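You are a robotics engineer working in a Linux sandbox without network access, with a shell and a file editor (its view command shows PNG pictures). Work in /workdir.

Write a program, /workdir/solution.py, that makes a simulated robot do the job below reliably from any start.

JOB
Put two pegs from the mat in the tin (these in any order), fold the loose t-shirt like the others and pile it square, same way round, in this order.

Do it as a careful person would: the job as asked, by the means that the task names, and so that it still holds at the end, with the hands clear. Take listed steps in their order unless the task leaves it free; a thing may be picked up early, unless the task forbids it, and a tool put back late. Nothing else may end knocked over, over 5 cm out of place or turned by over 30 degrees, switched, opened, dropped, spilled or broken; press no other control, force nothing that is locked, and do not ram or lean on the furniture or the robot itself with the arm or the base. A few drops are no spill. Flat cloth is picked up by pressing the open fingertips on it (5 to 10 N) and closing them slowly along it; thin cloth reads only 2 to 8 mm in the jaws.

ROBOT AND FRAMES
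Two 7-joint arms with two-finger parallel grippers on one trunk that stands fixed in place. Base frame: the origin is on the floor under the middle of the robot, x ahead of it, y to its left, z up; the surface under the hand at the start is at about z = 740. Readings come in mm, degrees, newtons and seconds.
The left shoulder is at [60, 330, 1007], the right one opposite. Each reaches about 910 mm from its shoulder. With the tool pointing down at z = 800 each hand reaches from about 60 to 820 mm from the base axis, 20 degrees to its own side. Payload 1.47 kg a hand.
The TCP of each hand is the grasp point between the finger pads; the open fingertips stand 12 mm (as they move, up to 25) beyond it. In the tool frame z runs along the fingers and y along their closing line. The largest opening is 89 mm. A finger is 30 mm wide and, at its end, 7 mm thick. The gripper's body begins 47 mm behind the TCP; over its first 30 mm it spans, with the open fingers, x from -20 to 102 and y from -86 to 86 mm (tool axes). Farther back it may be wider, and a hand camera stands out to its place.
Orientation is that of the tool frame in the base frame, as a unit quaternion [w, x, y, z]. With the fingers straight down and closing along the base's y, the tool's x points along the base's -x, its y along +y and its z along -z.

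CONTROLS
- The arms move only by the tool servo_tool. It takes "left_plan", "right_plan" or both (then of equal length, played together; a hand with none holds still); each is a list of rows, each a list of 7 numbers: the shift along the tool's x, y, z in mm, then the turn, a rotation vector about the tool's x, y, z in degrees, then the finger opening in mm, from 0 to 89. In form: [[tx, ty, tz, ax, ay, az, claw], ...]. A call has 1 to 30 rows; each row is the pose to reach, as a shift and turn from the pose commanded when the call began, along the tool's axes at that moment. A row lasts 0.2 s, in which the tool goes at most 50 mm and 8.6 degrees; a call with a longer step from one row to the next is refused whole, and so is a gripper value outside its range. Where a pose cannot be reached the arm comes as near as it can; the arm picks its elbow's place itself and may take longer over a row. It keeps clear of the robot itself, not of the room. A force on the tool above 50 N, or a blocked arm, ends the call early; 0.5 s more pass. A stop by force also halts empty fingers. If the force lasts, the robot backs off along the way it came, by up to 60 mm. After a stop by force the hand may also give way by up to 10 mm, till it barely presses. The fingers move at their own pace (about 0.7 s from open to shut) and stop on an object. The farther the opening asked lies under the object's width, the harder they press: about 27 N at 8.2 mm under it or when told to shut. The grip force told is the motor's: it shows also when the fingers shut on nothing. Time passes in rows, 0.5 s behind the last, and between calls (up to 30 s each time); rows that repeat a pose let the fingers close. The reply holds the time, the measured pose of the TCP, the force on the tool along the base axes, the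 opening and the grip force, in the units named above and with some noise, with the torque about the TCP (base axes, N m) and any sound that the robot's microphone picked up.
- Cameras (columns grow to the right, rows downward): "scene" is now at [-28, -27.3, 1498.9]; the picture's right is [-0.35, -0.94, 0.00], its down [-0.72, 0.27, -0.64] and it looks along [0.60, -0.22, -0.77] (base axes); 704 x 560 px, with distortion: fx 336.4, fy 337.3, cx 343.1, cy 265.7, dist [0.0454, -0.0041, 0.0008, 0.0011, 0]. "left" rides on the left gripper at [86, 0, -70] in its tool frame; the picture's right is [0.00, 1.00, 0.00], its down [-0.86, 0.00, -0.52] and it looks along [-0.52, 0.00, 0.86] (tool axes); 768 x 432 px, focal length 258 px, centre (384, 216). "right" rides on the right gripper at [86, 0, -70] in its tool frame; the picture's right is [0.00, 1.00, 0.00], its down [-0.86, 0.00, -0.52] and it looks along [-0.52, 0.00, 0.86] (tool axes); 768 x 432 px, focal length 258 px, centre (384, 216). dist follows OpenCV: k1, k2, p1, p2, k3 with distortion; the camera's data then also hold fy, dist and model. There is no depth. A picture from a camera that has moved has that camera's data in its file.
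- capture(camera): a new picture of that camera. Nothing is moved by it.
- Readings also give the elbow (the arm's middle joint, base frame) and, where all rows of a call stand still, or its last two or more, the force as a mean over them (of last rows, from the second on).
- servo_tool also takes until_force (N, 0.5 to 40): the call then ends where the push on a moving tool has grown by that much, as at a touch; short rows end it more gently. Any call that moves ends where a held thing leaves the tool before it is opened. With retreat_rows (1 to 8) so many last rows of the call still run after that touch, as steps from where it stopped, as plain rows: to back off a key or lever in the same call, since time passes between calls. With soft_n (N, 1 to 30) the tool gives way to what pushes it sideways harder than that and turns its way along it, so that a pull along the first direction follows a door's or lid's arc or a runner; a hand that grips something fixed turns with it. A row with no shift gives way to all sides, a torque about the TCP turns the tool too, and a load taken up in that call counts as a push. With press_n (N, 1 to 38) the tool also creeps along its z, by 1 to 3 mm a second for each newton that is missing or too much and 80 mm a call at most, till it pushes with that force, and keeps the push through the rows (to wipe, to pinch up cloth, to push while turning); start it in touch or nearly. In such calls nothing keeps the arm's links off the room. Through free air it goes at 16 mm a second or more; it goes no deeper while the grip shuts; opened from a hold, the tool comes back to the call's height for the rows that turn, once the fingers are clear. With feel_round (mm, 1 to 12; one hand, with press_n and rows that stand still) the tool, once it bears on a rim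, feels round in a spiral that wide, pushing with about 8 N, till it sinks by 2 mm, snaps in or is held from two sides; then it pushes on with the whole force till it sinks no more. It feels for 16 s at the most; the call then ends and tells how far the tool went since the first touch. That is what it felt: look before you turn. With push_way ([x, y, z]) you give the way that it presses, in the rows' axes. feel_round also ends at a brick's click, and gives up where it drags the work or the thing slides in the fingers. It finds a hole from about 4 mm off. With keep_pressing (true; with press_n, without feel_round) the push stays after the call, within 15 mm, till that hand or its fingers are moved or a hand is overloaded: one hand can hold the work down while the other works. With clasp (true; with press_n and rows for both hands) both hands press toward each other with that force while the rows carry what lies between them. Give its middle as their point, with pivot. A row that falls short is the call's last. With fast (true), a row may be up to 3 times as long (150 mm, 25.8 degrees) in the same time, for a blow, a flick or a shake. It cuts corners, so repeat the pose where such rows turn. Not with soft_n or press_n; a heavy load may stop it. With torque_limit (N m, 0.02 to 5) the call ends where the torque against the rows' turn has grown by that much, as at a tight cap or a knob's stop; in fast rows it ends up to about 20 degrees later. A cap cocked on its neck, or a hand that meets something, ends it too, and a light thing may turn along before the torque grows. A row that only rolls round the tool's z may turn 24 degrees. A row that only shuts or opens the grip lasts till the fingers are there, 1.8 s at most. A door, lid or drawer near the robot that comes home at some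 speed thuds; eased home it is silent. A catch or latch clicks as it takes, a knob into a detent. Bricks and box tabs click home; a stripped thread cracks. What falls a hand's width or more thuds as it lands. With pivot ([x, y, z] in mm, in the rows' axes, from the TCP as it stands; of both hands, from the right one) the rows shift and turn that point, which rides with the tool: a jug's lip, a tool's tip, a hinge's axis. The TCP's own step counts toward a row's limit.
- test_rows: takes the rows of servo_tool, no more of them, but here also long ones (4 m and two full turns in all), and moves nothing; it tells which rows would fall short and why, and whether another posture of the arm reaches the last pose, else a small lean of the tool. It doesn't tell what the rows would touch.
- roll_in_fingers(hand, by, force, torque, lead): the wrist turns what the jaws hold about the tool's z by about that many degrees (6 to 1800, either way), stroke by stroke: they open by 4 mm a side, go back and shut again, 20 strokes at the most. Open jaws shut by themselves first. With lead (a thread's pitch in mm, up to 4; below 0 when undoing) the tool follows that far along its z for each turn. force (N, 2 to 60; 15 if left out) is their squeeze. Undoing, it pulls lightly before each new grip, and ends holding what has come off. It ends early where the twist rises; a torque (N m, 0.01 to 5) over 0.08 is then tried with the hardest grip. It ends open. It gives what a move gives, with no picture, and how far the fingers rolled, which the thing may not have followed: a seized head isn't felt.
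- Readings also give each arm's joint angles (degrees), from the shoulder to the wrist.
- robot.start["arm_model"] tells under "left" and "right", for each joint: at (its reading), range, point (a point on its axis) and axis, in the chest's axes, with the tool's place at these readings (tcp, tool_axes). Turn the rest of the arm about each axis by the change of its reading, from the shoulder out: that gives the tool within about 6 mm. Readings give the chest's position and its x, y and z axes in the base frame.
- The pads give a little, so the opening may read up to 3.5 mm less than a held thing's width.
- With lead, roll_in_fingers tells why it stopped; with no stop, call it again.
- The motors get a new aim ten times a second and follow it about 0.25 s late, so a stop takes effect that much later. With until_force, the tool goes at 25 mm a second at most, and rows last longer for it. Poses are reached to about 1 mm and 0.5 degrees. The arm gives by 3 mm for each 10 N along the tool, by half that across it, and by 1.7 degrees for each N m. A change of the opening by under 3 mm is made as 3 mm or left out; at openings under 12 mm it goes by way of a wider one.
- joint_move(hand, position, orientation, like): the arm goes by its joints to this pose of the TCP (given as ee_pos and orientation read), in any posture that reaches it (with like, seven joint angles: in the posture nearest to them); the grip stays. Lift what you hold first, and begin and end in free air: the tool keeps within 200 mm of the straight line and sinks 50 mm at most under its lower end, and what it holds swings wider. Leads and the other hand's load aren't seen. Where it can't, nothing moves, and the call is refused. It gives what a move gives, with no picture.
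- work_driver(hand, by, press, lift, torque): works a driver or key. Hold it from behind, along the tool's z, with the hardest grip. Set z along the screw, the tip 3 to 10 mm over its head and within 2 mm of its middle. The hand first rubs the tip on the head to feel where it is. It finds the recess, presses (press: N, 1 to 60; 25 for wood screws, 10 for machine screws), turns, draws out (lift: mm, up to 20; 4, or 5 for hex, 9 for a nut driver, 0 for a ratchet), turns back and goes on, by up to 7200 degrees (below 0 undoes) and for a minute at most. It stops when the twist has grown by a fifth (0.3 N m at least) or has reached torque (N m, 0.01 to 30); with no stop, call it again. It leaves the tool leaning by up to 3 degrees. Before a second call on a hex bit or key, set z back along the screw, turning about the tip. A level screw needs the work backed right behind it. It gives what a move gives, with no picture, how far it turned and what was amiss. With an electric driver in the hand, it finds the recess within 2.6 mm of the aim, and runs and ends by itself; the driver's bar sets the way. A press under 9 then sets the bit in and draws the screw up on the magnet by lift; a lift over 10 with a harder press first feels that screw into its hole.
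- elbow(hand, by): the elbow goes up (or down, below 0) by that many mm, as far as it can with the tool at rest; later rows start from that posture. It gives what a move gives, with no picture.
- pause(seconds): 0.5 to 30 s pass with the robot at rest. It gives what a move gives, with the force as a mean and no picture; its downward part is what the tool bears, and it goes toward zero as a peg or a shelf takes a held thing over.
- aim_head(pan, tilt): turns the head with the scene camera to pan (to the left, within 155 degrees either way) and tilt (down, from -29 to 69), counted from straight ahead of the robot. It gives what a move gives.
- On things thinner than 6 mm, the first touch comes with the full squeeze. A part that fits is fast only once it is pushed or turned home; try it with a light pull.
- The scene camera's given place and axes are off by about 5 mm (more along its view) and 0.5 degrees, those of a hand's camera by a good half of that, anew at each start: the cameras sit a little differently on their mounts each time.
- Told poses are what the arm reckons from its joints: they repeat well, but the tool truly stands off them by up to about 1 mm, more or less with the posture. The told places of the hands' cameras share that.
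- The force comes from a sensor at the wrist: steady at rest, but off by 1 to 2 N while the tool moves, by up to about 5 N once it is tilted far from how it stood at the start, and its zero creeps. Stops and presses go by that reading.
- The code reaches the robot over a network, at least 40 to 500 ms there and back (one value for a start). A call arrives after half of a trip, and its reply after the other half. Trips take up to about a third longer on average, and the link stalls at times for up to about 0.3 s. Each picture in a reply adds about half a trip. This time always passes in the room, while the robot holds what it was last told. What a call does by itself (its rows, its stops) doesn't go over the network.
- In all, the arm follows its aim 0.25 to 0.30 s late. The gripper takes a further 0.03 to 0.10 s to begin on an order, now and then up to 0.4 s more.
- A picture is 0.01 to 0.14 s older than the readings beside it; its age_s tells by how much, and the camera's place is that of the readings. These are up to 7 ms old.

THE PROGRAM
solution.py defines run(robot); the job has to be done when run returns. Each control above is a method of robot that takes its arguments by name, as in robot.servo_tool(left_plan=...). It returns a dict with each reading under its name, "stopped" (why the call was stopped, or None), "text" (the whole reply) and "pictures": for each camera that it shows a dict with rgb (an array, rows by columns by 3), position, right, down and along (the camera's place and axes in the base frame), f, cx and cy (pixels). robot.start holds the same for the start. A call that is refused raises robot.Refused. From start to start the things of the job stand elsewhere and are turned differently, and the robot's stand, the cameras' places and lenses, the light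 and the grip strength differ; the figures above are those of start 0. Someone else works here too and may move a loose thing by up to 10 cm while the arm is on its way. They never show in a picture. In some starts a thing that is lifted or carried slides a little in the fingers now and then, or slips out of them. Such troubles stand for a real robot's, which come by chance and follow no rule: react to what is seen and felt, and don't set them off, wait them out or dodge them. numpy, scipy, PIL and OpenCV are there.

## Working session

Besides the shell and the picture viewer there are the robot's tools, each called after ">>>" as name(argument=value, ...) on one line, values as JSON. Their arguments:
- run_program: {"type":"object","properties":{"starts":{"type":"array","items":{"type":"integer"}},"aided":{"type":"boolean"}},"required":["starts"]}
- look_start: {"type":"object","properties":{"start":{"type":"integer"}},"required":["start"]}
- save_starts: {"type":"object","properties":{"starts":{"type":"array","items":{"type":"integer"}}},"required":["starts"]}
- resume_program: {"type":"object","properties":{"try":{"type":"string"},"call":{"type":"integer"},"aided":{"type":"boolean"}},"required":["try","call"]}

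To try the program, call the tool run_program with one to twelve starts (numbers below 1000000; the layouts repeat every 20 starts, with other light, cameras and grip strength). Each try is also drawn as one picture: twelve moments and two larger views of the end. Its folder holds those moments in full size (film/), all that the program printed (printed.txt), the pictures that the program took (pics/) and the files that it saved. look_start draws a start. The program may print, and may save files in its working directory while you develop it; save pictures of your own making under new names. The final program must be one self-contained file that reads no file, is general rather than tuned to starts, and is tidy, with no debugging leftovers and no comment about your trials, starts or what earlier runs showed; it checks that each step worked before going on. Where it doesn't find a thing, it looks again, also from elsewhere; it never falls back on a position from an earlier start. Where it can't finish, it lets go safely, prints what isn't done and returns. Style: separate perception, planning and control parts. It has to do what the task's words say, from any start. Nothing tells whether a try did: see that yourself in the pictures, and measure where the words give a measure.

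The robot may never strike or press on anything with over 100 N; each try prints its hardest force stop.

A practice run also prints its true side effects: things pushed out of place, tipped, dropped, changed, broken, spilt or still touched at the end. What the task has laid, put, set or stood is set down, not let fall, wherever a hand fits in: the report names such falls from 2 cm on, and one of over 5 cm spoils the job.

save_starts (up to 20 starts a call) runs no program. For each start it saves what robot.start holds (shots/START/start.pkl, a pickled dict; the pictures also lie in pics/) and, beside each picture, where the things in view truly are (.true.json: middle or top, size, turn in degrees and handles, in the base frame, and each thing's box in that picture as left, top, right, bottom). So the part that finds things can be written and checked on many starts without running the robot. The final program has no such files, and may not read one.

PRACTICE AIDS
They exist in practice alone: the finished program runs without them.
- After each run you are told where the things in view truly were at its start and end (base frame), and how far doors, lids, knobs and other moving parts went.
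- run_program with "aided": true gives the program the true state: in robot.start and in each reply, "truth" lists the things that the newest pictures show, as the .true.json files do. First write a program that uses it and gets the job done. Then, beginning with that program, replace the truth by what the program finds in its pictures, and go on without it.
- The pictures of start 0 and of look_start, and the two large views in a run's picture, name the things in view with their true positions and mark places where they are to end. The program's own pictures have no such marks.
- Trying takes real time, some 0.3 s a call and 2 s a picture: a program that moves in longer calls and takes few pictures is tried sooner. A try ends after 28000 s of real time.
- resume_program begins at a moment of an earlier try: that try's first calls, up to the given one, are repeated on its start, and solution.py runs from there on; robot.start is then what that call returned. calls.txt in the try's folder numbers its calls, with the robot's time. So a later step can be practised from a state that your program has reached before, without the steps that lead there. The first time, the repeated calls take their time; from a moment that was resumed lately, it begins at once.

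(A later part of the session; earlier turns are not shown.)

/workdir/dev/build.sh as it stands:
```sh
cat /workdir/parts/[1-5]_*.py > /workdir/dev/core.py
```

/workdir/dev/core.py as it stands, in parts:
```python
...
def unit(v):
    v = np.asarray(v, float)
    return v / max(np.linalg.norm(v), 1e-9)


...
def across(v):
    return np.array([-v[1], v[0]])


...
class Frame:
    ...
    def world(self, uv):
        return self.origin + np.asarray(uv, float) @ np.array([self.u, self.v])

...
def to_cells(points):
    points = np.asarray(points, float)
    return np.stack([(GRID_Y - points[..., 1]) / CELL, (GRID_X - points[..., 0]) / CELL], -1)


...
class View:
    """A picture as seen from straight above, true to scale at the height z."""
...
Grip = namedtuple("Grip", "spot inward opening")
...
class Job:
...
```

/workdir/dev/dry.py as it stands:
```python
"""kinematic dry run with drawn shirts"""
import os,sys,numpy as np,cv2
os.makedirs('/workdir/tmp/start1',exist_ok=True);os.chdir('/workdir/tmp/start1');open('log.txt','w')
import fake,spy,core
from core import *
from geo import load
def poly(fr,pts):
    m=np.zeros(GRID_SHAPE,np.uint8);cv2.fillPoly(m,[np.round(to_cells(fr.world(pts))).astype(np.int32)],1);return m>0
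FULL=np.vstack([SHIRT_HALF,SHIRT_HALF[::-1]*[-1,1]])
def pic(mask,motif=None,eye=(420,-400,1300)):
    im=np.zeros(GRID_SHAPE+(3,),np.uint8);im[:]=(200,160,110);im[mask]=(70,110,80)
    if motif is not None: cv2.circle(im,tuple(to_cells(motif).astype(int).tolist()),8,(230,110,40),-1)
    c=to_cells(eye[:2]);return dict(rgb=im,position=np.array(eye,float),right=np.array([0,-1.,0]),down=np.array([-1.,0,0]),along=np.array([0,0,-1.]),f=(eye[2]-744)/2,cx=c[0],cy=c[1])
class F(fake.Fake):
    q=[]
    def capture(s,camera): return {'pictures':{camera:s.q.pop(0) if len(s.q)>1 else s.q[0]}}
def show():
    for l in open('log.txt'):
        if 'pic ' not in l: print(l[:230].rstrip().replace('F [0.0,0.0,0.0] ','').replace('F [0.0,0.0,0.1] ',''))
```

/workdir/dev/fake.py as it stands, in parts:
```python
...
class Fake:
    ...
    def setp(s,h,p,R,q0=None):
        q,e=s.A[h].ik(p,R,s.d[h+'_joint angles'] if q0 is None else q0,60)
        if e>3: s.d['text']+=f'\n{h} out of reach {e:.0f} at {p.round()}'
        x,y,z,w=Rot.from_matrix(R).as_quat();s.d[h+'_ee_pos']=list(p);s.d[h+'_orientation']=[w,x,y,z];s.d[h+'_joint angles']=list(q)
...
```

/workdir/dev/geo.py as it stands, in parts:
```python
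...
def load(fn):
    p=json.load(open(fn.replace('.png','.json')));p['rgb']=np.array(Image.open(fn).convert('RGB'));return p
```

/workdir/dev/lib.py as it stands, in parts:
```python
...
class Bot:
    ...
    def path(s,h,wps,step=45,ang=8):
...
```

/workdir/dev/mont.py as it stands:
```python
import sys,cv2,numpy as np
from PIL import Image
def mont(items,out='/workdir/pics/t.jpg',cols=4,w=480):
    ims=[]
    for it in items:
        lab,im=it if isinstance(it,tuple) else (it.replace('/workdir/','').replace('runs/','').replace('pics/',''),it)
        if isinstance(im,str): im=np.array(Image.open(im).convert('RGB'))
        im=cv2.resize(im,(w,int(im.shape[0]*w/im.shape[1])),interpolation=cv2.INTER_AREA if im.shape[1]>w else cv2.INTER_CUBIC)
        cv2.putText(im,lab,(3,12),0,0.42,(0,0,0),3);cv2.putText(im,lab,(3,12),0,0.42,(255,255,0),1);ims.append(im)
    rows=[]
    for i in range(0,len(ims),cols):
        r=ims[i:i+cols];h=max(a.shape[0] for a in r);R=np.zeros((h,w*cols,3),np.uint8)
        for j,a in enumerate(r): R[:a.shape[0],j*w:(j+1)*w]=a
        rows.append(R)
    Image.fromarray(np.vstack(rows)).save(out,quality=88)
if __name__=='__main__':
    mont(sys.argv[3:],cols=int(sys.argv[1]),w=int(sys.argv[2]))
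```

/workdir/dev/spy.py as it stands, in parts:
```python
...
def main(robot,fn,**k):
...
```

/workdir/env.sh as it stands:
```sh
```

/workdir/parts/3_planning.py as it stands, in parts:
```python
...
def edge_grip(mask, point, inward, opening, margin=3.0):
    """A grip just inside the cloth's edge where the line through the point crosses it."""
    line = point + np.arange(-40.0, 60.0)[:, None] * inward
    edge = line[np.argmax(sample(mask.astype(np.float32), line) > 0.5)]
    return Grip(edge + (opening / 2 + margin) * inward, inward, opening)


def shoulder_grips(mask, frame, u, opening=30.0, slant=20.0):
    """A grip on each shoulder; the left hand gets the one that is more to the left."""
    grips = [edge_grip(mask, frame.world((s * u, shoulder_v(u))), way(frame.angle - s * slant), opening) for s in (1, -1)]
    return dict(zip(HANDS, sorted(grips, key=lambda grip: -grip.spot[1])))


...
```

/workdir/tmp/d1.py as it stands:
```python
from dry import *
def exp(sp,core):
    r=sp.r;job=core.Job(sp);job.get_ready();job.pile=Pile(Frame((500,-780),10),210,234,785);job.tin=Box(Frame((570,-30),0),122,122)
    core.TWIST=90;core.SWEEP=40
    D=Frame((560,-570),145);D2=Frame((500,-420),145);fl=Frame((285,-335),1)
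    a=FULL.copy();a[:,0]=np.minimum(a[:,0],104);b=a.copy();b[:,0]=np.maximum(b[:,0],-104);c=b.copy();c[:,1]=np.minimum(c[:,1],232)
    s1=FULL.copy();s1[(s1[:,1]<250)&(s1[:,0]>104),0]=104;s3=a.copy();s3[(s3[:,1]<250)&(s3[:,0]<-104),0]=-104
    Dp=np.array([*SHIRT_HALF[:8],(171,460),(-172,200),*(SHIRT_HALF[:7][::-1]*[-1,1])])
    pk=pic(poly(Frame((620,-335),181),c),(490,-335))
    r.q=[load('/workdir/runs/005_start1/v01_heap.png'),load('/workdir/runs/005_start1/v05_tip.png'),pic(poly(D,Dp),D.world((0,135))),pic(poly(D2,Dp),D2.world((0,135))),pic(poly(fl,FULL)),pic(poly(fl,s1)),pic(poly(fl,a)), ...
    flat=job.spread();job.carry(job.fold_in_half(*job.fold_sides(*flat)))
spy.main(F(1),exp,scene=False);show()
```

```bash
. /workdir/env.sh; cat > dev/ed.py <<'E'
import glob
def sub(a,b):
    hits=[f for f in glob.glob('/workdir/parts/*.py') if a in open(f).read()]
    assert len(hits)==1 and open(hits[0]).read().count(a)==1,(hits,a)
    s=open(hits[0]).read();open(hits[0],'w').write(s.replace(a,b))
def between(a,b,new):
    hits=[f for f in glob.glob('/workdir/parts/*.py') if a in open(f).read()]
    assert len(hits)==1 and open(hits[0]).read().count(a)==1,(hits,a)
    s=open(hits[0]).read();i=s.index(a);j=s.index(b,i+len(a)) if b else len(s);open(hits[0],'w').write(s[:i]+new+s[j:])
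E
python3 - <<'E'
from ed import *
sub('''    grips = [edge_grip(mask, frame.world((s * u,''','''    u += opening * math.sin(math.radians(slant))
    grips = [edge_grip(mask, frame.world((s * u,''')
s=open('/workdir/dev/fake.py').read().replace("s.d[h+'_joint angles'] if q0","np.array(s.d[h+'_joint angles'])*[1,1,.7,1,1,1,1] if q0");open('/workdir/dev/fake.py','w').write(s)
E
sh dev/build.sh; python3 tmp/d1.py | tail -12
cat > solution.py <<'E'
import sys
V=[(105,0,1,90,0,'fold'),(105,0,0,90,40,'collar'),(105,90,1,140,0,'side'),(105,90,0,90,40,'fold'),
   (140,0,1,90,0,'collar'),(140,0,0,140,40,'side'),(140,70,1,90,0,'fold'),(105,120,1,60,40,'collar'),
   (75,0,1,90,0,'side'),(125,45,1,90,40,'fold'),(105,45,1,140,40,'collar'),(85,100,1,60,0,'side')]
def exp(spy,core):
    import numpy as np
    core.SHOULDER_U,core.TWIST,core.SWING,core.ARCH,core.SWEEP,core.CARRY=V[spy.id%12];spy.log(V[spy.id%12])
    job=core.Job(spy);orig=job.first_grip;n=[0]
    def first(mask):
        n[0]+=1
        if n[0]>1: return orig(mask)
        p=np.array(spy.truth['own_corners'][2][:2]);d=core.unit(np.array(spy.truth['centre'][:2])-p)
        return core.Grip(p,core.across(d),25.)
    job.first_grip=first
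    job.run()
def run(robot):
    sys.path.insert(0,'/workdir/dev')
    import spy
    spy.main(robot,exp,limit=2700)
E
```

```text
[2|114.0|c69] fold_in_half.let_go 3 l [599,-219,858] gap 28.0 q [46,51,0,67,0,37,-44]; r [620,-417,865] gap 28.0 q [-10,24,1,102,-1,54,81];
[2|116.1|c70] carry.look_at_shirt 7 fast l [400,90,1000] gap 89.0 q [41,-11,-5,124,-1,68,-9]; r [380,-400,1200] gap 89.0 q [-6,-49,-7,129,1,70,-11];
[2|117.6|c72] carry 4 fast r [417,-338,1036] gap 89.0 q [-4,-49,2,157,4,41,-5];
[2|119.5|c74] carry.pinch 6 fast r [412,-340,851] gap 44.0 q [-20,-12,19,150,6,41,83];
[2|120.8|c75] carry.pinch 3 r [412,-340,781] gap 44.0 q [-14,0,12,153,0,27,88];
[2|122.9|c76] carry.pinch 7 press_n r [434,-340,781] gap 3 q [-5,4,4,149,-1,27,88];
[2|125.6|c77] carry 10 r [563,-338,1034] gap 3 q [-2,5,1,100,0,75,88];
[2|129.5|c78] carry 16 r [624,-753,1023] gap 3 q [-36,37,-2,60,1,68,42];
[2|132.8|c79] carry 13 r [433,-792,822] gap 3 q [-50,33,-1,96,1,51,28];
[2|134.1|c80] carry.let_go 3 r [433,-792,897] gap 44.0 q [-50,27,-1,92,1,61,29];
[2|136.2|c81] carry 7 fast r [422,-780,1056] gap 89.0 q [-66,7,6,102,31,59,-73];
[2|136.2|c82] END
```

>>> run_program(starts=[0,1,2,3,4,5,6,7,8,9,10,11], aided=true)

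```text
start 0: the program ran to its end; ended at 271 s after 156 calls; force stops 0; side effects: te tee is still touched; picture: runs/007_start0/film.png
truly, at the start (base frame, mm): peg middle [510.0, -32.0, 756.0], turned -74.0 degrees; tin top [620.0, -28.0, 752.0], turned -88.0 degrees; peg middle [450.0, -35.0, 756.0], turned -99.0 degrees; green t-shirt middle [524.0, -365.0, 775.0], its own corners (two of the hem, then the upper outer ends) [[443.0, -360.0, 742.0], [519.0, -342.0, 741.0], [541.0, -463.0, 741.0], [463.0, -292.0, 743.0]], the middle of its top edge [615.0, -418.0, 741.0], 17% lying open; mat middle [550.0, -31.0, 744.0], turned -88.0 degrees; tin middle [620.0, -28.0, 768.0], turned -88.0 degrees
truly, at the end (base frame, mm): peg middle [635.0, -25.0, 760.0], turned -88.0 degrees; tin top [621.0, -28.0, 752.0], turned -88.0 degrees; peg middle [596.0, -28.0, 760.0], turned -89.0 degrees; green t-shirt middle [423.0, -305.0, 996.0], its own corners (two of the hem, then the upper outer ends) [[422.0, -245.0, 1285.0], [375.0, -274.0, 999.0], [503.0, -379.0, 780.0], [429.0, -242.0, 940.0]], the middle of its top edge [344.0, -273.0, 831.0], 13% lying open; mat middle [551.0, -31.0, 744.0], turned -88.0 degrees; tin middle [621.0, -28.0, 768.0], turned -88.0 degrees
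~~~~~~~~~^^^^^^^^^^^^^^^^^^^^
  File "/workdir/dev/spy.py", line 26, in servo_tool
    if time.time()-s.t0>s.limit: raise TimeoutError
                                 ^^^^^^^^^^^^^^^^^^
TimeoutError

start 1: the program ran to its end; ended at 243 s after 134 calls; force stops 0; side effects: te tee is still touched; picture: runs/007_start1/film.png
truly, at the start (base frame, mm): peg middle [388.0, 16.0, 756.0], turned -123.0 degrees; tin top [546.0, -48.0, 752.0], turned -112.0 degrees; peg middle [444.0, -7.0, 756.0], turned -98.0 degrees; green t-shirt middle [524.0, -365.0, 775.0], its own corners (two of the hem, then the upper outer ends) [[444.0, -360.0, 742.0], [519.0, -342.0, 741.0], [541.0, -463.0, 741.0], [463.0, -292.0, 743.0]], the middle of its top edge [615.0, -418.0, 741.0], 17% lying open; mat middle [481.0, -22.0, 744.0], turned -112.0 degrees; tin middle [546.0, -48.0, 768.0], turned -112.0 degrees
truly, at the end (base frame, mm): peg middle [566.0, -52.0, 760.0], turned -110.0 degrees; tin top [546.0, -48.0, 752.0], turned -112.0 degrees; peg middle [530.0, -38.0, 760.0], turned -112.0 degrees; green t-shirt middle [470.0, -461.0, 805.0], its own corners (two of the hem, then the upper outer ends) [[380.0, -337.0, 742.0], [419.0, -452.0, 741.0], [469.0, -561.0, 1011.0], [508.0, -348.0, 741.0]], the middle of its top edge [436.0, -484.0, 793.0], 21% lying open; tin middle [546.0, -48.0, 768.0], turned -112.0 degrees; mat middle [481.0, -22.0, 744.0], turned -112.0 degrees; folded green t-shirt middle [477.0, -779.0, 779.0], turned -94.0 degrees; folded green t-shirt middle [486.0, -780.0, 758.0], turned -97.0 degrees; cream linen board middle [483.0, -777.0, 744.0], turned -96.0 degrees
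~~~~~~~~~^^^^^^^^^^^^^^^^^^^^
  File "/workdir/dev/spy.py", line 26, in servo_tool
    if time.time()-s.t0>s.limit: raise TimeoutError
                                 ^^^^^^^^^^^^^^^^^^
TimeoutError

start 2: the program ran to its end; ended at 163 s after 113 calls; force stops 0; side effects: te tee on the floor; picture: runs/007_start2/film.png
truly, at the start (base frame, mm): peg middle [456.0, -111.0, 756.0], turned -98.0 degrees; tin top [626.0, -103.0, 752.0], turned -87.0 degrees; peg middle [516.0, -109.0, 756.0], turned -73.0 degrees; green t-shirt middle [524.0, -365.0, 775.0], its own corners (two of the hem, then the upper outer ends) [[444.0, -360.0, 742.0], [519.0, -342.0, 741.0], [541.0, -463.0, 741.0], [463.0, -292.0, 743.0]], the middle of its top edge [615.0, -418.0, 741.0], 17% lying open; mat middle [556.0, -107.0, 744.0], turned -87.0 degrees; tin middle [626.0, -103.0, 768.0], turned -87.0 degrees
truly, at the end (base frame, mm): peg middle [647.0, -94.0, 760.0], turned -84.0 degrees; tin top [626.0, -103.0, 752.0], turned -87.0 degrees; peg middle [608.0, -97.0, 760.0], turned -87.0 degrees; green t-shirt middle [209.0, 190.0, 35.0], its own corners (two of the hem, then the upper outer ends) [[284.0, 10.0, 26.0], [201.0, 165.0, 71.0], [166.0, 371.0, 1.0], [350.0, 179.0, 14.0]], the middle of its top edge [254.0, 142.0, 2.0], 24% lying open; mat middle [556.0, -107.0, 744.0], turned -87.0 degrees; tin middle [626.0, -103.0, 768.0], turned -87.0 degrees

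start 3: the program ran to its end; ended at 269 s after 155 calls; force stops 0; side effects: te tee is still touched; picture: runs/007_start3/film.png
truly, at the start (base frame, mm): peg middle [483.0, 3.0, 756.0], turned -83.0 degrees; tin top [592.0, -11.0, 752.0], turned -97.0 degrees; peg middle [424.0, 11.0, 756.0], turned -108.0 degrees; green t-shirt middle [524.0, -365.0, 775.0], its own corners (two of the hem, then the upper outer ends) [[443.0, -360.0, 742.0], [519.0, -342.0, 741.0], [541.0, -463.0, 741.0], [463.0, -292.0, 743.0]], the middle of its top edge [615.0, -418.0, 741.0], 17% lying open; mat middle [523.0, -2.0, 744.0], turned -97.0 degrees; tin middle [592.0, -11.0, 768.0], turned -97.0 degrees
truly, at the end (base frame, mm): peg middle [612.0, -5.0, 760.0], turned -97.0 degrees; tin top [592.0, -11.0, 752.0], turned -97.0 degrees; peg middle [575.0, -3.0, 760.0], turned -96.0 degrees; green t-shirt middle [449.0, -441.0, 791.0], its own corners (two of the hem, then the upper outer ends) [[550.0, -544.0, 742.0], [470.0, -551.0, 1003.0], [461.0, -508.0, 741.0], [444.0, -276.0, 741.0]], the middle of its top edge [392.0, -324.0, 743.0], 25% lying open; mat middle [523.0, -2.0, 744.0], turned -97.0 degrees; tin middle [592.0, -11.0, 768.0], turned -97.0 degrees; folded green t-shirt middle [490.0, -807.0, 779.0], turned -74.0 degrees; folded green t-shirt middle [500.0, -794.0, 758.0], turned -77.0 degrees; cream linen board middle [495.0, -802.0, 744.0], turned -76.0 degrees
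~~~~~~~~~^^^^^^^^^^^^^^^^^^^^
  File "/workdir/dev/spy.py", line 26, in servo_tool
    if time.time()-s.t0>s.limit: raise TimeoutError
                                 ^^^^^^^^^^^^^^^^^^
TimeoutError

start 4: the program ran to its end; ended at 288 s after 161 calls; force stops 0; side effects: te tee is still touched; picture: runs/007_start4/film.png
truly, at the start (base frame, mm): peg middle [388.0, -92.0, 756.0], turned -72.0 degrees; tin top [537.0, -11.0, 752.0], turned -61.0 degrees; peg middle [441.0, -64.0, 756.0], turned -47.0 degrees; green t-shirt middle [506.0, -385.0, 775.0], its own corners (two of the hem, then the upper outer ends) [[587.0, -390.0, 742.0], [511.0, -408.0, 741.0], [489.0, -287.0, 741.0], [567.0, -458.0, 743.0]], the middle of its top edge [415.0, -332.0, 741.0], 17% lying open; tin middle [537.0, -11.0, 768.0], turned -61.0 degrees; mat middle [476.0, -45.0, 744.0], turned -61.0 degrees
truly, at the end (base frame, mm): peg middle [554.0, 5.0, 760.0], turned -63.0 degrees; green t-shirt middle [443.0, -441.0, 801.0], its own corners (two of the hem, then the upper outer ends) [[492.0, -451.0, 742.0], [390.0, -279.0, 741.0], [510.0, -291.0, 749.0], [490.0, -550.0, 969.0]], the middle of its top edge [511.0, -535.0, 800.0], 30% lying open; mat middle [476.0, -44.0, 744.0], turned -62.0 degrees; tin middle [538.0, -11.0, 768.0], turned -62.0 degrees; folded green t-shirt middle [447.0, -741.0, 779.0], turned -71.0 degrees; cream linen board middle [515.0, -730.0, 744.0], turned -83.0 degrees; folded green t-shirt middle [555.0, -747.0, 758.0], turned -98.0 degrees
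~~~~~~~~~^^^^^^^^^^^^^^^^^^^^
  File "/workdir/dev/spy.py", line 26, in servo_tool
    if time.time()-s.t0>s.limit: raise TimeoutError
                                 ^^^^^^^^^^^^^^^^^^
TimeoutError

start 5: the program ran to its end; ended at 264 s after 144 calls; force stops 0; side effects: te tee is still touched; picture: runs/007_start5/film.png
truly, at the start (base frame, mm): peg middle [389.0, 30.0, 756.0], turned -106.0 degrees; tin top [558.0, 15.0, 752.0], turned -95.0 degrees; peg middle [449.0, 25.0, 756.0], turned -81.0 degrees; green t-shirt middle [524.0, -365.0, 775.0], its own corners (two of the hem, then the upper outer ends) [[444.0, -360.0, 742.0], [519.0, -342.0, 741.0], [541.0, -463.0, 741.0], [463.0, -292.0, 743.0]], the middle of its top edge [615.0, -418.0, 741.0], 17% lying open; mat middle [489.0, 21.0, 744.0], turned -95.0 degrees; tin middle [558.0, 15.0, 768.0], turned -95.0 degrees
truly, at the end (base frame, mm): peg middle [573.0, 12.0, 760.0], turned -97.0 degrees; tin top [558.0, 15.0, 752.0], turned -95.0 degrees; peg middle [535.0, 16.0, 760.0], turned -96.0 degrees; green t-shirt middle [442.0, -340.0, 747.0], its own corners (two of the hem, then the upper outer ends) [[607.0, -167.0, 741.0], [662.0, -483.0, 742.0], [370.0, -538.0, 750.0], [367.0, -156.0, 743.0]], the middle of its top edge [362.0, -345.0, 747.0], 71% lying open; mat middle [489.0, 21.0, 744.0], turned -95.0 degrees; folded green t-shirt middle [504.0, -807.0, 758.0], turned -106.0 degrees; folded green t-shirt middle [494.0, -805.0, 779.0], turned -103.0 degrees; cream linen board middle [500.0, -803.0, 744.0], turned -105.0 degrees; tin middle [558.0, 15.0, 768.0], turned -95.0 degrees
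~~~~~~~~~^^^^^^^^^^^^^^^^^^^^
  File "/workdir/dev/spy.py", line 26, in servo_tool
    if time.time()-s.t0>s.limit: raise TimeoutError
                                 ^^^^^^^^^^^^^^^^^^
TimeoutError

start 6: the program ran to its end; ended at 265 s after 144 calls; force stops 0; side effects: te tee is still touched; picture: runs/007_start6/film.png
truly, at the start (base frame, mm): peg middle [497.0, -64.0, 756.0], turned -69.0 degrees; tin top [606.0, -51.0, 752.0], turned -83.0 degrees; peg middle [437.0, -71.0, 756.0], turned -94.0 degrees; green t-shirt middle [506.0, -385.0, 775.0], its own corners (two of the hem, then the upper outer ends) [[587.0, -389.0, 742.0], [511.0, -408.0, 741.0], [490.0, -287.0, 741.0], [567.0, -458.0, 743.0]], the middle of its top edge [415.0, -332.0, 741.0], 17% lying open; mat middle [537.0, -59.0, 744.0], turned -83.0 degrees; tin middle [606.0, -51.0, 768.0], turned -83.0 degrees
truly, at the end (base frame, mm): peg middle [624.0, -44.0, 760.0], turned -82.0 degrees; tin top [607.0, -51.0, 752.0], turned -83.0 degrees; peg middle [585.0, -50.0, 760.0], turned -84.0 degrees; green t-shirt middle [392.0, -436.0, 754.0], its own corners (two of the hem, then the upper outer ends) [[481.0, -261.0, 742.0], [334.0, -210.0, 762.0], [475.0, -439.0, 766.0], [509.0, -477.0, 750.0]], the middle of its top edge [386.0, -617.0, 743.0], 42% lying open; mat middle [537.0, -60.0, 744.0], turned -83.0 degrees; tin middle [607.0, -51.0, 768.0], turned -83.0 degrees
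~~~~~~~~~^^^^^^^^^^^^^^^^^^^^
  File "/workdir/dev/spy.py", line 26, in servo_tool
    if time.time()-s.t0>s.limit: raise TimeoutError
                                 ^^^^^^^^^^^^^^^^^^
TimeoutError

start 7: the program ran to its end; ended at 274 s after 149 calls; force stops 0; side effects: te tee is still touched; picture: runs/007_start7/film.png
truly, at the start (base frame, mm): peg middle [492.0, 16.0, 756.0], turned -68.0 degrees; tin top [601.0, 32.0, 752.0], turned -82.0 degrees; peg middle [432.0, 8.0, 756.0], turned -93.0 degrees; green t-shirt middle [506.0, -385.0, 775.0], its own corners (two of the hem, then the upper outer ends) [[587.0, -390.0, 742.0], [511.0, -408.0, 741.0], [489.0, -287.0, 741.0], [567.0, -458.0, 743.0]], the middle of its top edge [415.0, -332.0, 741.0], 17% lying open; mat middle [531.0, 22.0, 744.0], turned -82.0 degrees; tin middle [601.0, 32.0, 768.0], turned -82.0 degrees
truly, at the end (base frame, mm): peg middle [615.0, 33.0, 760.0], turned -81.0 degrees; tin top [601.0, 31.0, 752.0], turned -82.0 degrees; peg middle [578.0, 28.0, 760.0], turned -81.0 degrees; green t-shirt middle [430.0, -288.0, 973.0], its own corners (two of the hem, then the upper outer ends) [[421.0, -253.0, 1291.0], [497.0, -274.0, 963.0], [479.0, -277.0, 741.0], [447.0, -258.0, 928.0]], the middle of its top edge [347.0, -286.0, 814.0], 10% lying open; mat middle [531.0, 22.0, 744.0], turned -82.0 degrees; tin middle [601.0, 31.0, 768.0], turned -82.0 degrees
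~~~~~~~~~^^^^^^^^^^^^^^^^^^^^
  File "/workdir/dev/spy.py", line 26, in servo_tool
    if time.time()-s.t0>s.limit: raise TimeoutError
                                 ^^^^^^^^^^^^^^^^^^
TimeoutError

start 8: the program ran to its end; ended at 183 s after 106 calls; force stops 1, the hardest at 50 N; side effects: te tee on the floor; picture: runs/007_start8/film.png
truly, at the start (base frame, mm): peg middle [490.0, 29.0, 756.0], turned -76.0 degrees; tin top [600.0, 28.0, 752.0], turned -90.0 degrees; peg middle [430.0, 29.0, 756.0], turned -101.0 degrees; green t-shirt middle [506.0, -385.0, 775.0], its own corners (two of the hem, then the upper outer ends) [[587.0, -389.0, 742.0], [511.0, -408.0, 741.0], [490.0, -287.0, 741.0], [567.0, -458.0, 743.0]], the middle of its top edge [415.0, -332.0, 741.0], 17% lying open; mat middle [530.0, 28.0, 744.0], turned -90.0 degrees; tin middle [600.0, 28.0, 768.0], turned -90.0 degrees
truly, at the end (base frame, mm): peg middle [622.0, 35.0, 760.0], turned -91.0 degrees; tin top [600.0, 28.0, 752.0], turned -90.0 degrees; peg middle [584.0, 35.0, 760.0], turned -90.0 degrees; green t-shirt middle [220.0, -308.0, 11.0], its own corners (two of the hem, then the upper outer ends) [[294.0, -60.0, 10.0], [356.0, -184.0, 6.0], [311.0, -487.0, 4.0], [-6.0, -316.0, 1.0]], the middle of its top edge [182.0, -500.0, 26.0], 52% lying open; mat middle [530.0, 28.0, 744.0], turned -90.0 degrees; tin middle [600.0, 28.0, 768.0], turned -90.0 degrees; folded green t-shirt middle [509.0, -798.0, 779.0], turned -108.0 degrees; folded green t-shirt middle [519.0, -798.0, 758.0], turned -110.0 degrees; cream linen board middle [515.0, -797.0, 744.0], turned -109.0 degrees

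start 9: the program ran to its end; ended at 213 s after 124 calls; force stops 0; side effects: none; picture: runs/007_start9/film.png
truly, at the start (base frame, mm): peg middle [482.0, -57.0, 756.0], turned -95.0 degrees; tin top [586.0, -92.0, 752.0], turned -109.0 degrees; peg middle [425.0, -37.0, 756.0], turned -120.0 degrees; green t-shirt middle [506.0, -385.0, 775.0], its own corners (two of the hem, then the upper outer ends) [[587.0, -389.0, 742.0], [511.0, -408.0, 741.0], [490.0, -287.0, 741.0], [567.0, -458.0, 743.0]], the middle of its top edge [415.0, -332.0, 741.0], 17% lying open; mat middle [520.0, -69.0, 744.0], turned -109.0 degrees; folded green t-shirt middle [488.0, -767.0, 779.0], turned -95.0 degrees; folded green t-shirt middle [497.0, -768.0, 758.0], turned -97.0 degrees; tin middle [586.0, -92.0, 768.0], turned -109.0 degrees; cream linen board middle [493.0, -765.0, 744.0], turned -96.0 degrees
truly, at the end (base frame, mm): peg middle [606.0, -94.0, 760.0], turned -108.0 degrees; tin top [586.0, -92.0, 752.0], turned -109.0 degrees; peg middle [570.0, -81.0, 760.0], turned -108.0 degrees; green t-shirt middle [436.0, -399.0, 748.0], its own corners (two of the hem, then the upper outer ends) [[470.0, -470.0, 749.0], [363.0, -612.0, 779.0], [661.0, -439.0, 746.0], [423.0, -215.0, 748.0]], the middle of its top edge [539.0, -239.0, 742.0], 59% lying open; mat middle [520.0, -70.0, 744.0], turned -109.0 degrees; tin middle [586.0, -92.0, 768.0], turned -109.0 degrees; folded green t-shirt middle [497.0, -768.0, 758.0], turned -97.0 degrees; folded green t-shirt middle [488.0, -767.0, 779.0], turned -95.0 degrees; cream linen board middle [493.0, -765.0, 744.0], turned -96.0 degrees
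^^^^^^^^^^^^^^^^^^^^^^^^^^^^^^^^^^^^^^^^^^^^^^^^^^^^^^^^^^
  File "/workdir/dev/core.py", line 531, in move
    raise Mishap(stopped or "a pose was out of reach")
core.Mishap: a pose was out of reach

start 10: the program ran to its end; ended at 282 s after 139 calls; force stops 0; side effects: te tee is still touched; picture: runs/007_start10/film.png
truly, at the start (base frame, mm): peg middle [464.0, -16.0, 756.0], turned -71.0 degrees; tin top [574.0, -6.0, 752.0], turned -85.0 degrees; peg middle [405.0, -21.0, 756.0], turned -96.0 degrees; green t-shirt middle [524.0, -365.0, 775.0], its own corners (two of the hem, then the upper outer ends) [[444.0, -360.0, 742.0], [519.0, -342.0, 741.0], [541.0, -463.0, 741.0], [463.0, -292.0, 743.0]], the middle of its top edge [615.0, -418.0, 741.0], 17% lying open; tin middle [574.0, -6.0, 768.0], turned -85.0 degrees; mat middle [504.0, -12.0, 744.0], turned -85.0 degrees
truly, at the end (base frame, mm): peg middle [591.0, 0.0, 760.0], turned -86.0 degrees; tin top [574.0, -6.0, 752.0], turned -85.0 degrees; peg middle [553.0, -6.0, 760.0], turned -85.0 degrees; green t-shirt middle [498.0, -381.0, 1034.0], its own corners (two of the hem, then the upper outer ends) [[536.0, -543.0, 884.0], [481.0, -583.0, 1136.0], [526.0, -354.0, 903.0], [493.0, -221.0, 948.0]], the middle of its top edge [493.0, -191.0, 1108.0], 22% lying open; folded green t-shirt middle [485.0, -769.0, 779.0], turned -76.0 degrees; folded green t-shirt middle [495.0, -756.0, 758.0], turned -78.0 degrees; tin middle [574.0, -6.0, 768.0], turned -85.0 degrees; mat middle [504.0, -12.0, 744.0], turned -85.0 degrees
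~~~~~~~~~^^^^^^^^^^^^^^^^^^^^
  File "/workdir/dev/spy.py", line 26, in servo_tool
    if time.time()-s.t0>s.limit: raise TimeoutError
                                 ^^^^^^^^^^^^^^^^^^
TimeoutError

start 11: the program ran to its end; ended at 273 s after 133 calls; force stops 0; side effects: te tee is still touched; picture: runs/007_start11/film.png
truly, at the start (base frame, mm): peg middle [384.0, -70.0, 756.0], turned -103.0 degrees; tin top [554.0, -77.0, 752.0], turned -92.0 degrees; peg middle [444.0, -72.0, 756.0], turned -78.0 degrees; green t-shirt middle [524.0, -365.0, 775.0], its own corners (two of the hem, then the upper outer ends) [[444.0, -360.0, 742.0], [519.0, -342.0, 741.0], [541.0, -463.0, 741.0], [463.0, -292.0, 743.0]], the middle of its top edge [615.0, -418.0, 741.0], 17% lying open; tin middle [554.0, -77.0, 768.0], turned -92.0 degrees; mat middle [484.0, -74.0, 744.0], turned -92.0 degrees; folded green t-shirt middle [508.0, -796.0, 779.0], turned -71.0 degrees; folded green t-shirt middle [517.0, -783.0, 758.0], turned -74.0 degrees; cream linen board middle [512.0, -792.0, 744.0], turned -72.0 degrees
truly, at the end (base frame, mm): peg middle [563.0, -75.0, 760.0], turned -92.0 degrees; tin top [544.0, -79.0, 752.0], turned -92.0 degrees; peg middle [524.0, -75.0, 760.0], turned -92.0 degrees; green t-shirt middle [455.0, -525.0, 813.0], its own corners (two of the hem, then the upper outer ends) [[374.0, -332.0, 757.0], [474.0, -384.0, 742.0], [442.0, -509.0, 795.0], [522.0, -545.0, 759.0]], the middle of its top edge [472.0, -582.0, 1013.0], 21% lying open; mat middle [479.0, -73.0, 744.0], turned -92.0 degrees; tin middle [544.0, -79.0, 768.0], turned -92.0 degrees; folded green t-shirt middle [508.0, -796.0, 779.0], turned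 -71.0 degrees; folded green t-shirt middle [517.0, -783.0, 758.0], turned -74.0 degrees; cream linen board middle [512.0, -792.0, 744.0], turned -72.0 degrees
~~~~~~~~~^^^^^^^^^^^^^^^^^^^^
  File "/workdir/dev/spy.py", line 26, in servo_tool
    if time.time()-s.t0>s.limit: raise TimeoutError
                                 ^^^^^^^^^^^^^^^^^^
TimeoutError
```

```bash
. /workdir/env.sh; cat > dev/strip.py <<'E'
"""python3 dev/strip.py run starts(comma) pattern cols w : top views of right-hand pictures"""
import sys,glob,re
from core import *
from geo import load
from mont import mont
def crop(p,z=744,box=(110,385,150,540)):
    t=View(p,z).rgb
    if p.get('truth'):
        for c,l in zip(p['truth']['own_corners']+[p['truth']['neck']],['h','H','s','S','N']):
            u,v=to_cells(c[:2]).astype(int);cv2.circle(t,(int(u),int(v)),2,(255,0,255),-1);cv2.putText(t,l,(int(u)+3,int(v)-3),0,0.45,(255,255,255),1)
    return t[box[0]:box[1],box[2]:box[3]]
if __name__=='__main__':
    run,starts,pat,cols,w=sys.argv[1:6];cols=int(cols);it=[];pad=len(sys.argv)>6
    for s in starts.split(','):
        fs=sorted((f for f in glob.glob(f'/workdir/runs/{run}_start{s}/[lrs][0-9]*.png') if re.search(pat,f.split('/')[-1])),key=lambda f:f.split('/')[-1][1:])
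        row=[]
        for f in fs[:cols] if pad else fs:
            p=load(f);row.append((s+' '+f.split('/')[-1][:-4],crop(p) if 'dist' not in p else p['rgb'][40:385,130:620]))
        if pad: row+=[('',np.zeros((10,390,3),np.uint8))]*(cols-len(row))
        it+=row
    mont(it,cols=cols,w=int(w))
E
python3 dev/strip.py 007 0,1,2,3,4,5 'r.*spread' 8 245 pad; for s in 0 1 2 3 4 5 6 7 8 9 10 11; do echo "== $s"; grep -E "PRINT|find_yoke|find_body|tow_for" runs/007_start$s/log.txt | sed -E 's/^\[[0-9]+\|([0-9.]+)\|c[0-9]+\] +/\1 /; s/= find_//' | cut -c1-110 | tr '\n' ';'; echo; done
```

```text
== 0
49.7 yoke (F(454,-408,37.4),7.3);89.7 yoke (F(582,-546,-218.6),1.4);89.7 = tow_for_reach [-67.3, 145.1];95.6 yoke (F(516,-401,-219.6),1.7);117.8 body (F(252,-353,11.2),9.5);117.8 yoke (F(496,-116,-83.2),4.1);123.9 PRINT Spreading the shirt again: the left hand caught no cloth;129.7 yoke (F(286,-317,-7.3),4.0);152.8 body (F(242,-289,0.8),10.3);152.8 yoke (F(297,-342,0.5),3.6);175.0 body (F(224,-363,9.6),9.9);175.0 yoke (F(500,-497,-254.6),5.1);215.7 yoke (F(546,-269,-180.2),7.0);220.0 yoke (F(546,-270,-180.0),7.0);256.4 yoke (F(496,-278,-142.2),7.0);261.4 yoke (F(504,-507,-189.6),6.9);
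== 1
50.0 yoke (F(452,-405,38.2),7.4);89.1 yoke (F(612,-200,-197.0),7.4);93.0 yoke (F(612,-201,-197.3),7.9);136.8 yoke (F(507,-512,-211.8),6.8);140.2 yoke (F(504,-348,-148.7),3.9);179.0 yoke (F(534,-357,-148.8),4.6);182.7 yoke (F(534,-357,-148.3),4.8);226.0 yoke (F(546,-249,-140.0),3.9);229.2 yoke (F(545,-248,-140.1),4.0);
== 2
50.5 yoke (F(452,-404,38.1),7.4);89.1 yoke (F(579,-533,-218.6),1.9);89.1 = tow_for_reach [-94.4, 198.7];98.5 PRINT Spreading the shirt again: the shirt is not in sight;107.7 PRINT Spreading the shirt again: the shirt is not in sight;118.1 PRINT Spreading the shirt again: the shirt is not in sight;127.5 PRINT Spreading the shirt again: the shirt is not in sight;136.9 PRINT Spreading the shirt again: the shirt is not in sight;147.7 PRINT Spreading the shirt again: the shirt is not in sight;158.5 PRINT Spreading the shirt again: the shirt is not in sight;
== 3
48.9 yoke (F(448,-409,38.1),7.2);85.0 yoke (F(580,-550,-220.1),2.0);85.0 = tow_for_reach [-74.4, 163.9];90.2 yoke (F(488,-394,-223.0),2.0);115.0 body (F(252,-358,1.7),7.2);115.0 yoke (F(252,-353,-2.8),4.3);138.2 body (F(250,-350,4.7),6.9);138.2 yoke (F(250,-363,-3.5),4.5);161.7 body (F(226,-297,-10.7),6.8);161.7 yoke (F(256,-366,-2.9),5.4);199.2 yoke (F(334,-216,-25.5),6.6);202.3 yoke (F(526,-268,-180.8),7.0);241.2 yoke (F(512,-549,-184.1),6.9);244.5 yoke (F(513,-546,-184.9),6.9);
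== 4
50.9 yoke (F(580,-336,-139.4),8.4);85.1 yoke (F(428,-618,-271.5),6.1);88.6 yoke (F(430,-618,-271.0),6.0);124.5 yoke (F(550,-584,-219.1),4.3);127.9 yoke (F(550,-584,-219.2),4.3);169.7 yoke (F(550,-253,-138.6),2.2);169.7 = tow_for_reach [-0.0, 0.0];174.2 yoke (F(554,-256,-139.2),2.2);196.4 body (F(255,-357,2.4),10.0);196.4 yoke (F(486,-520,-252.2),5.4);208.3 PRINT Spreading the shirt again: stopped in row 3 (right hand): the held thing left the tool; the comman;214.0 yoke (F(500,-526,-253.3),5.1);261.2 yoke (F(490,-579,-225.1),3.4);264.6 yoke (F(488,-580,-225.3),3.3);
== 5
49.8 yoke (F(450,-408,38.8),7.3);92.8 yoke (F(578,-546,-220.1),1.8);92.8 = tow_for_reach [-66.6, 145.5];99.8 yoke (F(504,-406,-221.4),1.9);125.4 body (F(198,-340,4.3),6.4);125.4 yoke (F(446,-136,-96.8),5.0);164.4 yoke (F(464,-623,-236.9),6.2);169.5 yoke (F(464,-622,-238.4),6.1);208.2 yoke (F(524,-566,-234.3),2.7);208.2 = tow_for_reach [-73.9, 164.1];213.9 yoke (F(463,-407,-224.0),2.3);223.3 PRINT Spreading the shirt again: a pose was out of reach;231.8 yoke (F(453,-404,-222.9),2.6);256.8 body (F(208,-348,3.6),5.6);256.8 yoke (F(407,-151,-95.8),5.6);
== 6
53.7 yoke (F(577,-320,-140.6),8.3);91.1 yoke (F(440,-585,-258.2),5.8);95.3 yoke (F(440,-586,-258.1),6.0);133.8 yoke (F(573,-561,-228.8),2.8);137.8 yoke (F(572,-560,-228.3),2.8);183.2 yoke (F(534,-270,-176.9),6.6);186.9 yoke (F(536,-278,-172.1),6.6);230.3 yoke (F(290,-357,9.9),4.2);230.3 = tow_for_reach [-0.0, 0.0];236.5 yoke (F(289,-356,9.4),4.1);257.9 body (F(213,-421,0.2),16.4);257.9 yoke (F(493,-407,-192.4),5.8);
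== 7
51.7 yoke (F(578,-330,-139.4),8.5);91.4 yoke (F(439,-616,-258.6),6.4);95.1 yoke (F(438,-617,-259.0),6.1);141.8 yoke (F(558,-592,-231.2),3.2);146.4 yoke (F(560,-591,-231.3),3.1);185.2 yoke (F(558,-228,-135.6),2.7);185.2 = tow_for_reach [-0.0, 0.0];189.8 yoke (F(558,-229,-136.2),2.3);215.5 body (F(285,-310,-0.4),8.1);215.5 yoke (F(285,-314,-3.5),3.4);236.6 body (F(266,-326,6.2),7.5);236.6 yoke (F(268,-328,2.9),4.3);258.4 body (F(291,-322,-1.5),9.3);258.4 yoke (F(518,-194,-99.2),4.3);
== 8
51.5 yoke (F(580,-334,-138.8),8.4);89.2 yoke (F(574,-574,-218.1),2.5);89.2 = tow_for_reach [-88.9, 201.2];95.3 yoke (None,inf);101.7 PRINT Spreading the shirt again: the right hand caught no cloth;107.6 yoke (None,inf);113.8 PRINT Spreading the shirt again: the right hand caught no cloth;120.3 yoke (None,inf);126.1 PRINT Spreading the shirt again: stopped in row 6 (right hand): the force on the tool passed its limit a;132.0 yoke (None,inf);138.5 PRINT Spreading the shirt again: the right hand caught no cloth;144.6 yoke (None,inf);150.6 PRINT Spreading the shirt again: the right hand caught no cloth;158.3 yoke (None,inf);164.4 PRINT Spreading the shirt again: the right hand caught no cloth;170.6 yoke (None,inf);177.9 PRINT Spreading the shirt again: the right hand caught no cloth;
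== 9
50.9 yoke (F(586,-320,-140.0),8.1);92.0 yoke (F(456,-190,-98.4),6.4);95.3 yoke (F(456,-192,-99.2),6.2);133.9 yoke (F(582,-562,-226.3),4.6);137.9 yoke (F(594,-536,-225.4),4.5);177.4 yoke (F(584,-245,-134.9),1.7);177.4 = tow_for_reach [-0.0, 0.0];182.1 yoke (F(583,-244,-135.4),1.6);185.1 PRINT Spreading the shirt again: a pose was out of reach;191.5 yoke (F(584,-245,-135.1),1.6);201.2 PRINT Spreading the shirt again: a pose was out of reach;209.3 yoke (F(556,-225,-125.7),3.0);211.6 PRINT Spreading the shirt again: a pose was out of reach;
== 10
57.0 yoke (F(452,-405,38.1),7.2);103.1 yoke (F(480,-375,-171.9),2.8);106.9 yoke (F(476,-364,-170.3),2.8);149.3 yoke (F(608,-484,-204.4),4.0);153.3 yoke (F(607,-486,-204.7),4.0);197.4 yoke (F(296,-268,-2.3),4.7);201.7 yoke (F(556,-415,-167.7),4.2);246.6 yoke (F(512,-513,-203.8),5.2);250.8 yoke (F(512,-513,-203.8),5.3);
== 11
56.0 yoke (F(448,-406,38.1),7.3);96.3 yoke (F(462,-370,-172.7),2.3);100.8 yoke (F(464,-372,-173.5),2.2);145.9 yoke (F(534,-568,-223.9),4.8);149.9 yoke (F(602,-476,-204.7),4.1);178.8 PRINT Spreading the shirt again: stopped in row 4 (left hand): the held thing left the tool; the command;189.0 yoke (F(502,-348,-147.7),7.6);236.5 yoke (F(540,-304,-179.6),6.8);241.3 yoke (F(543,-309,-178.5),6.7);
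```

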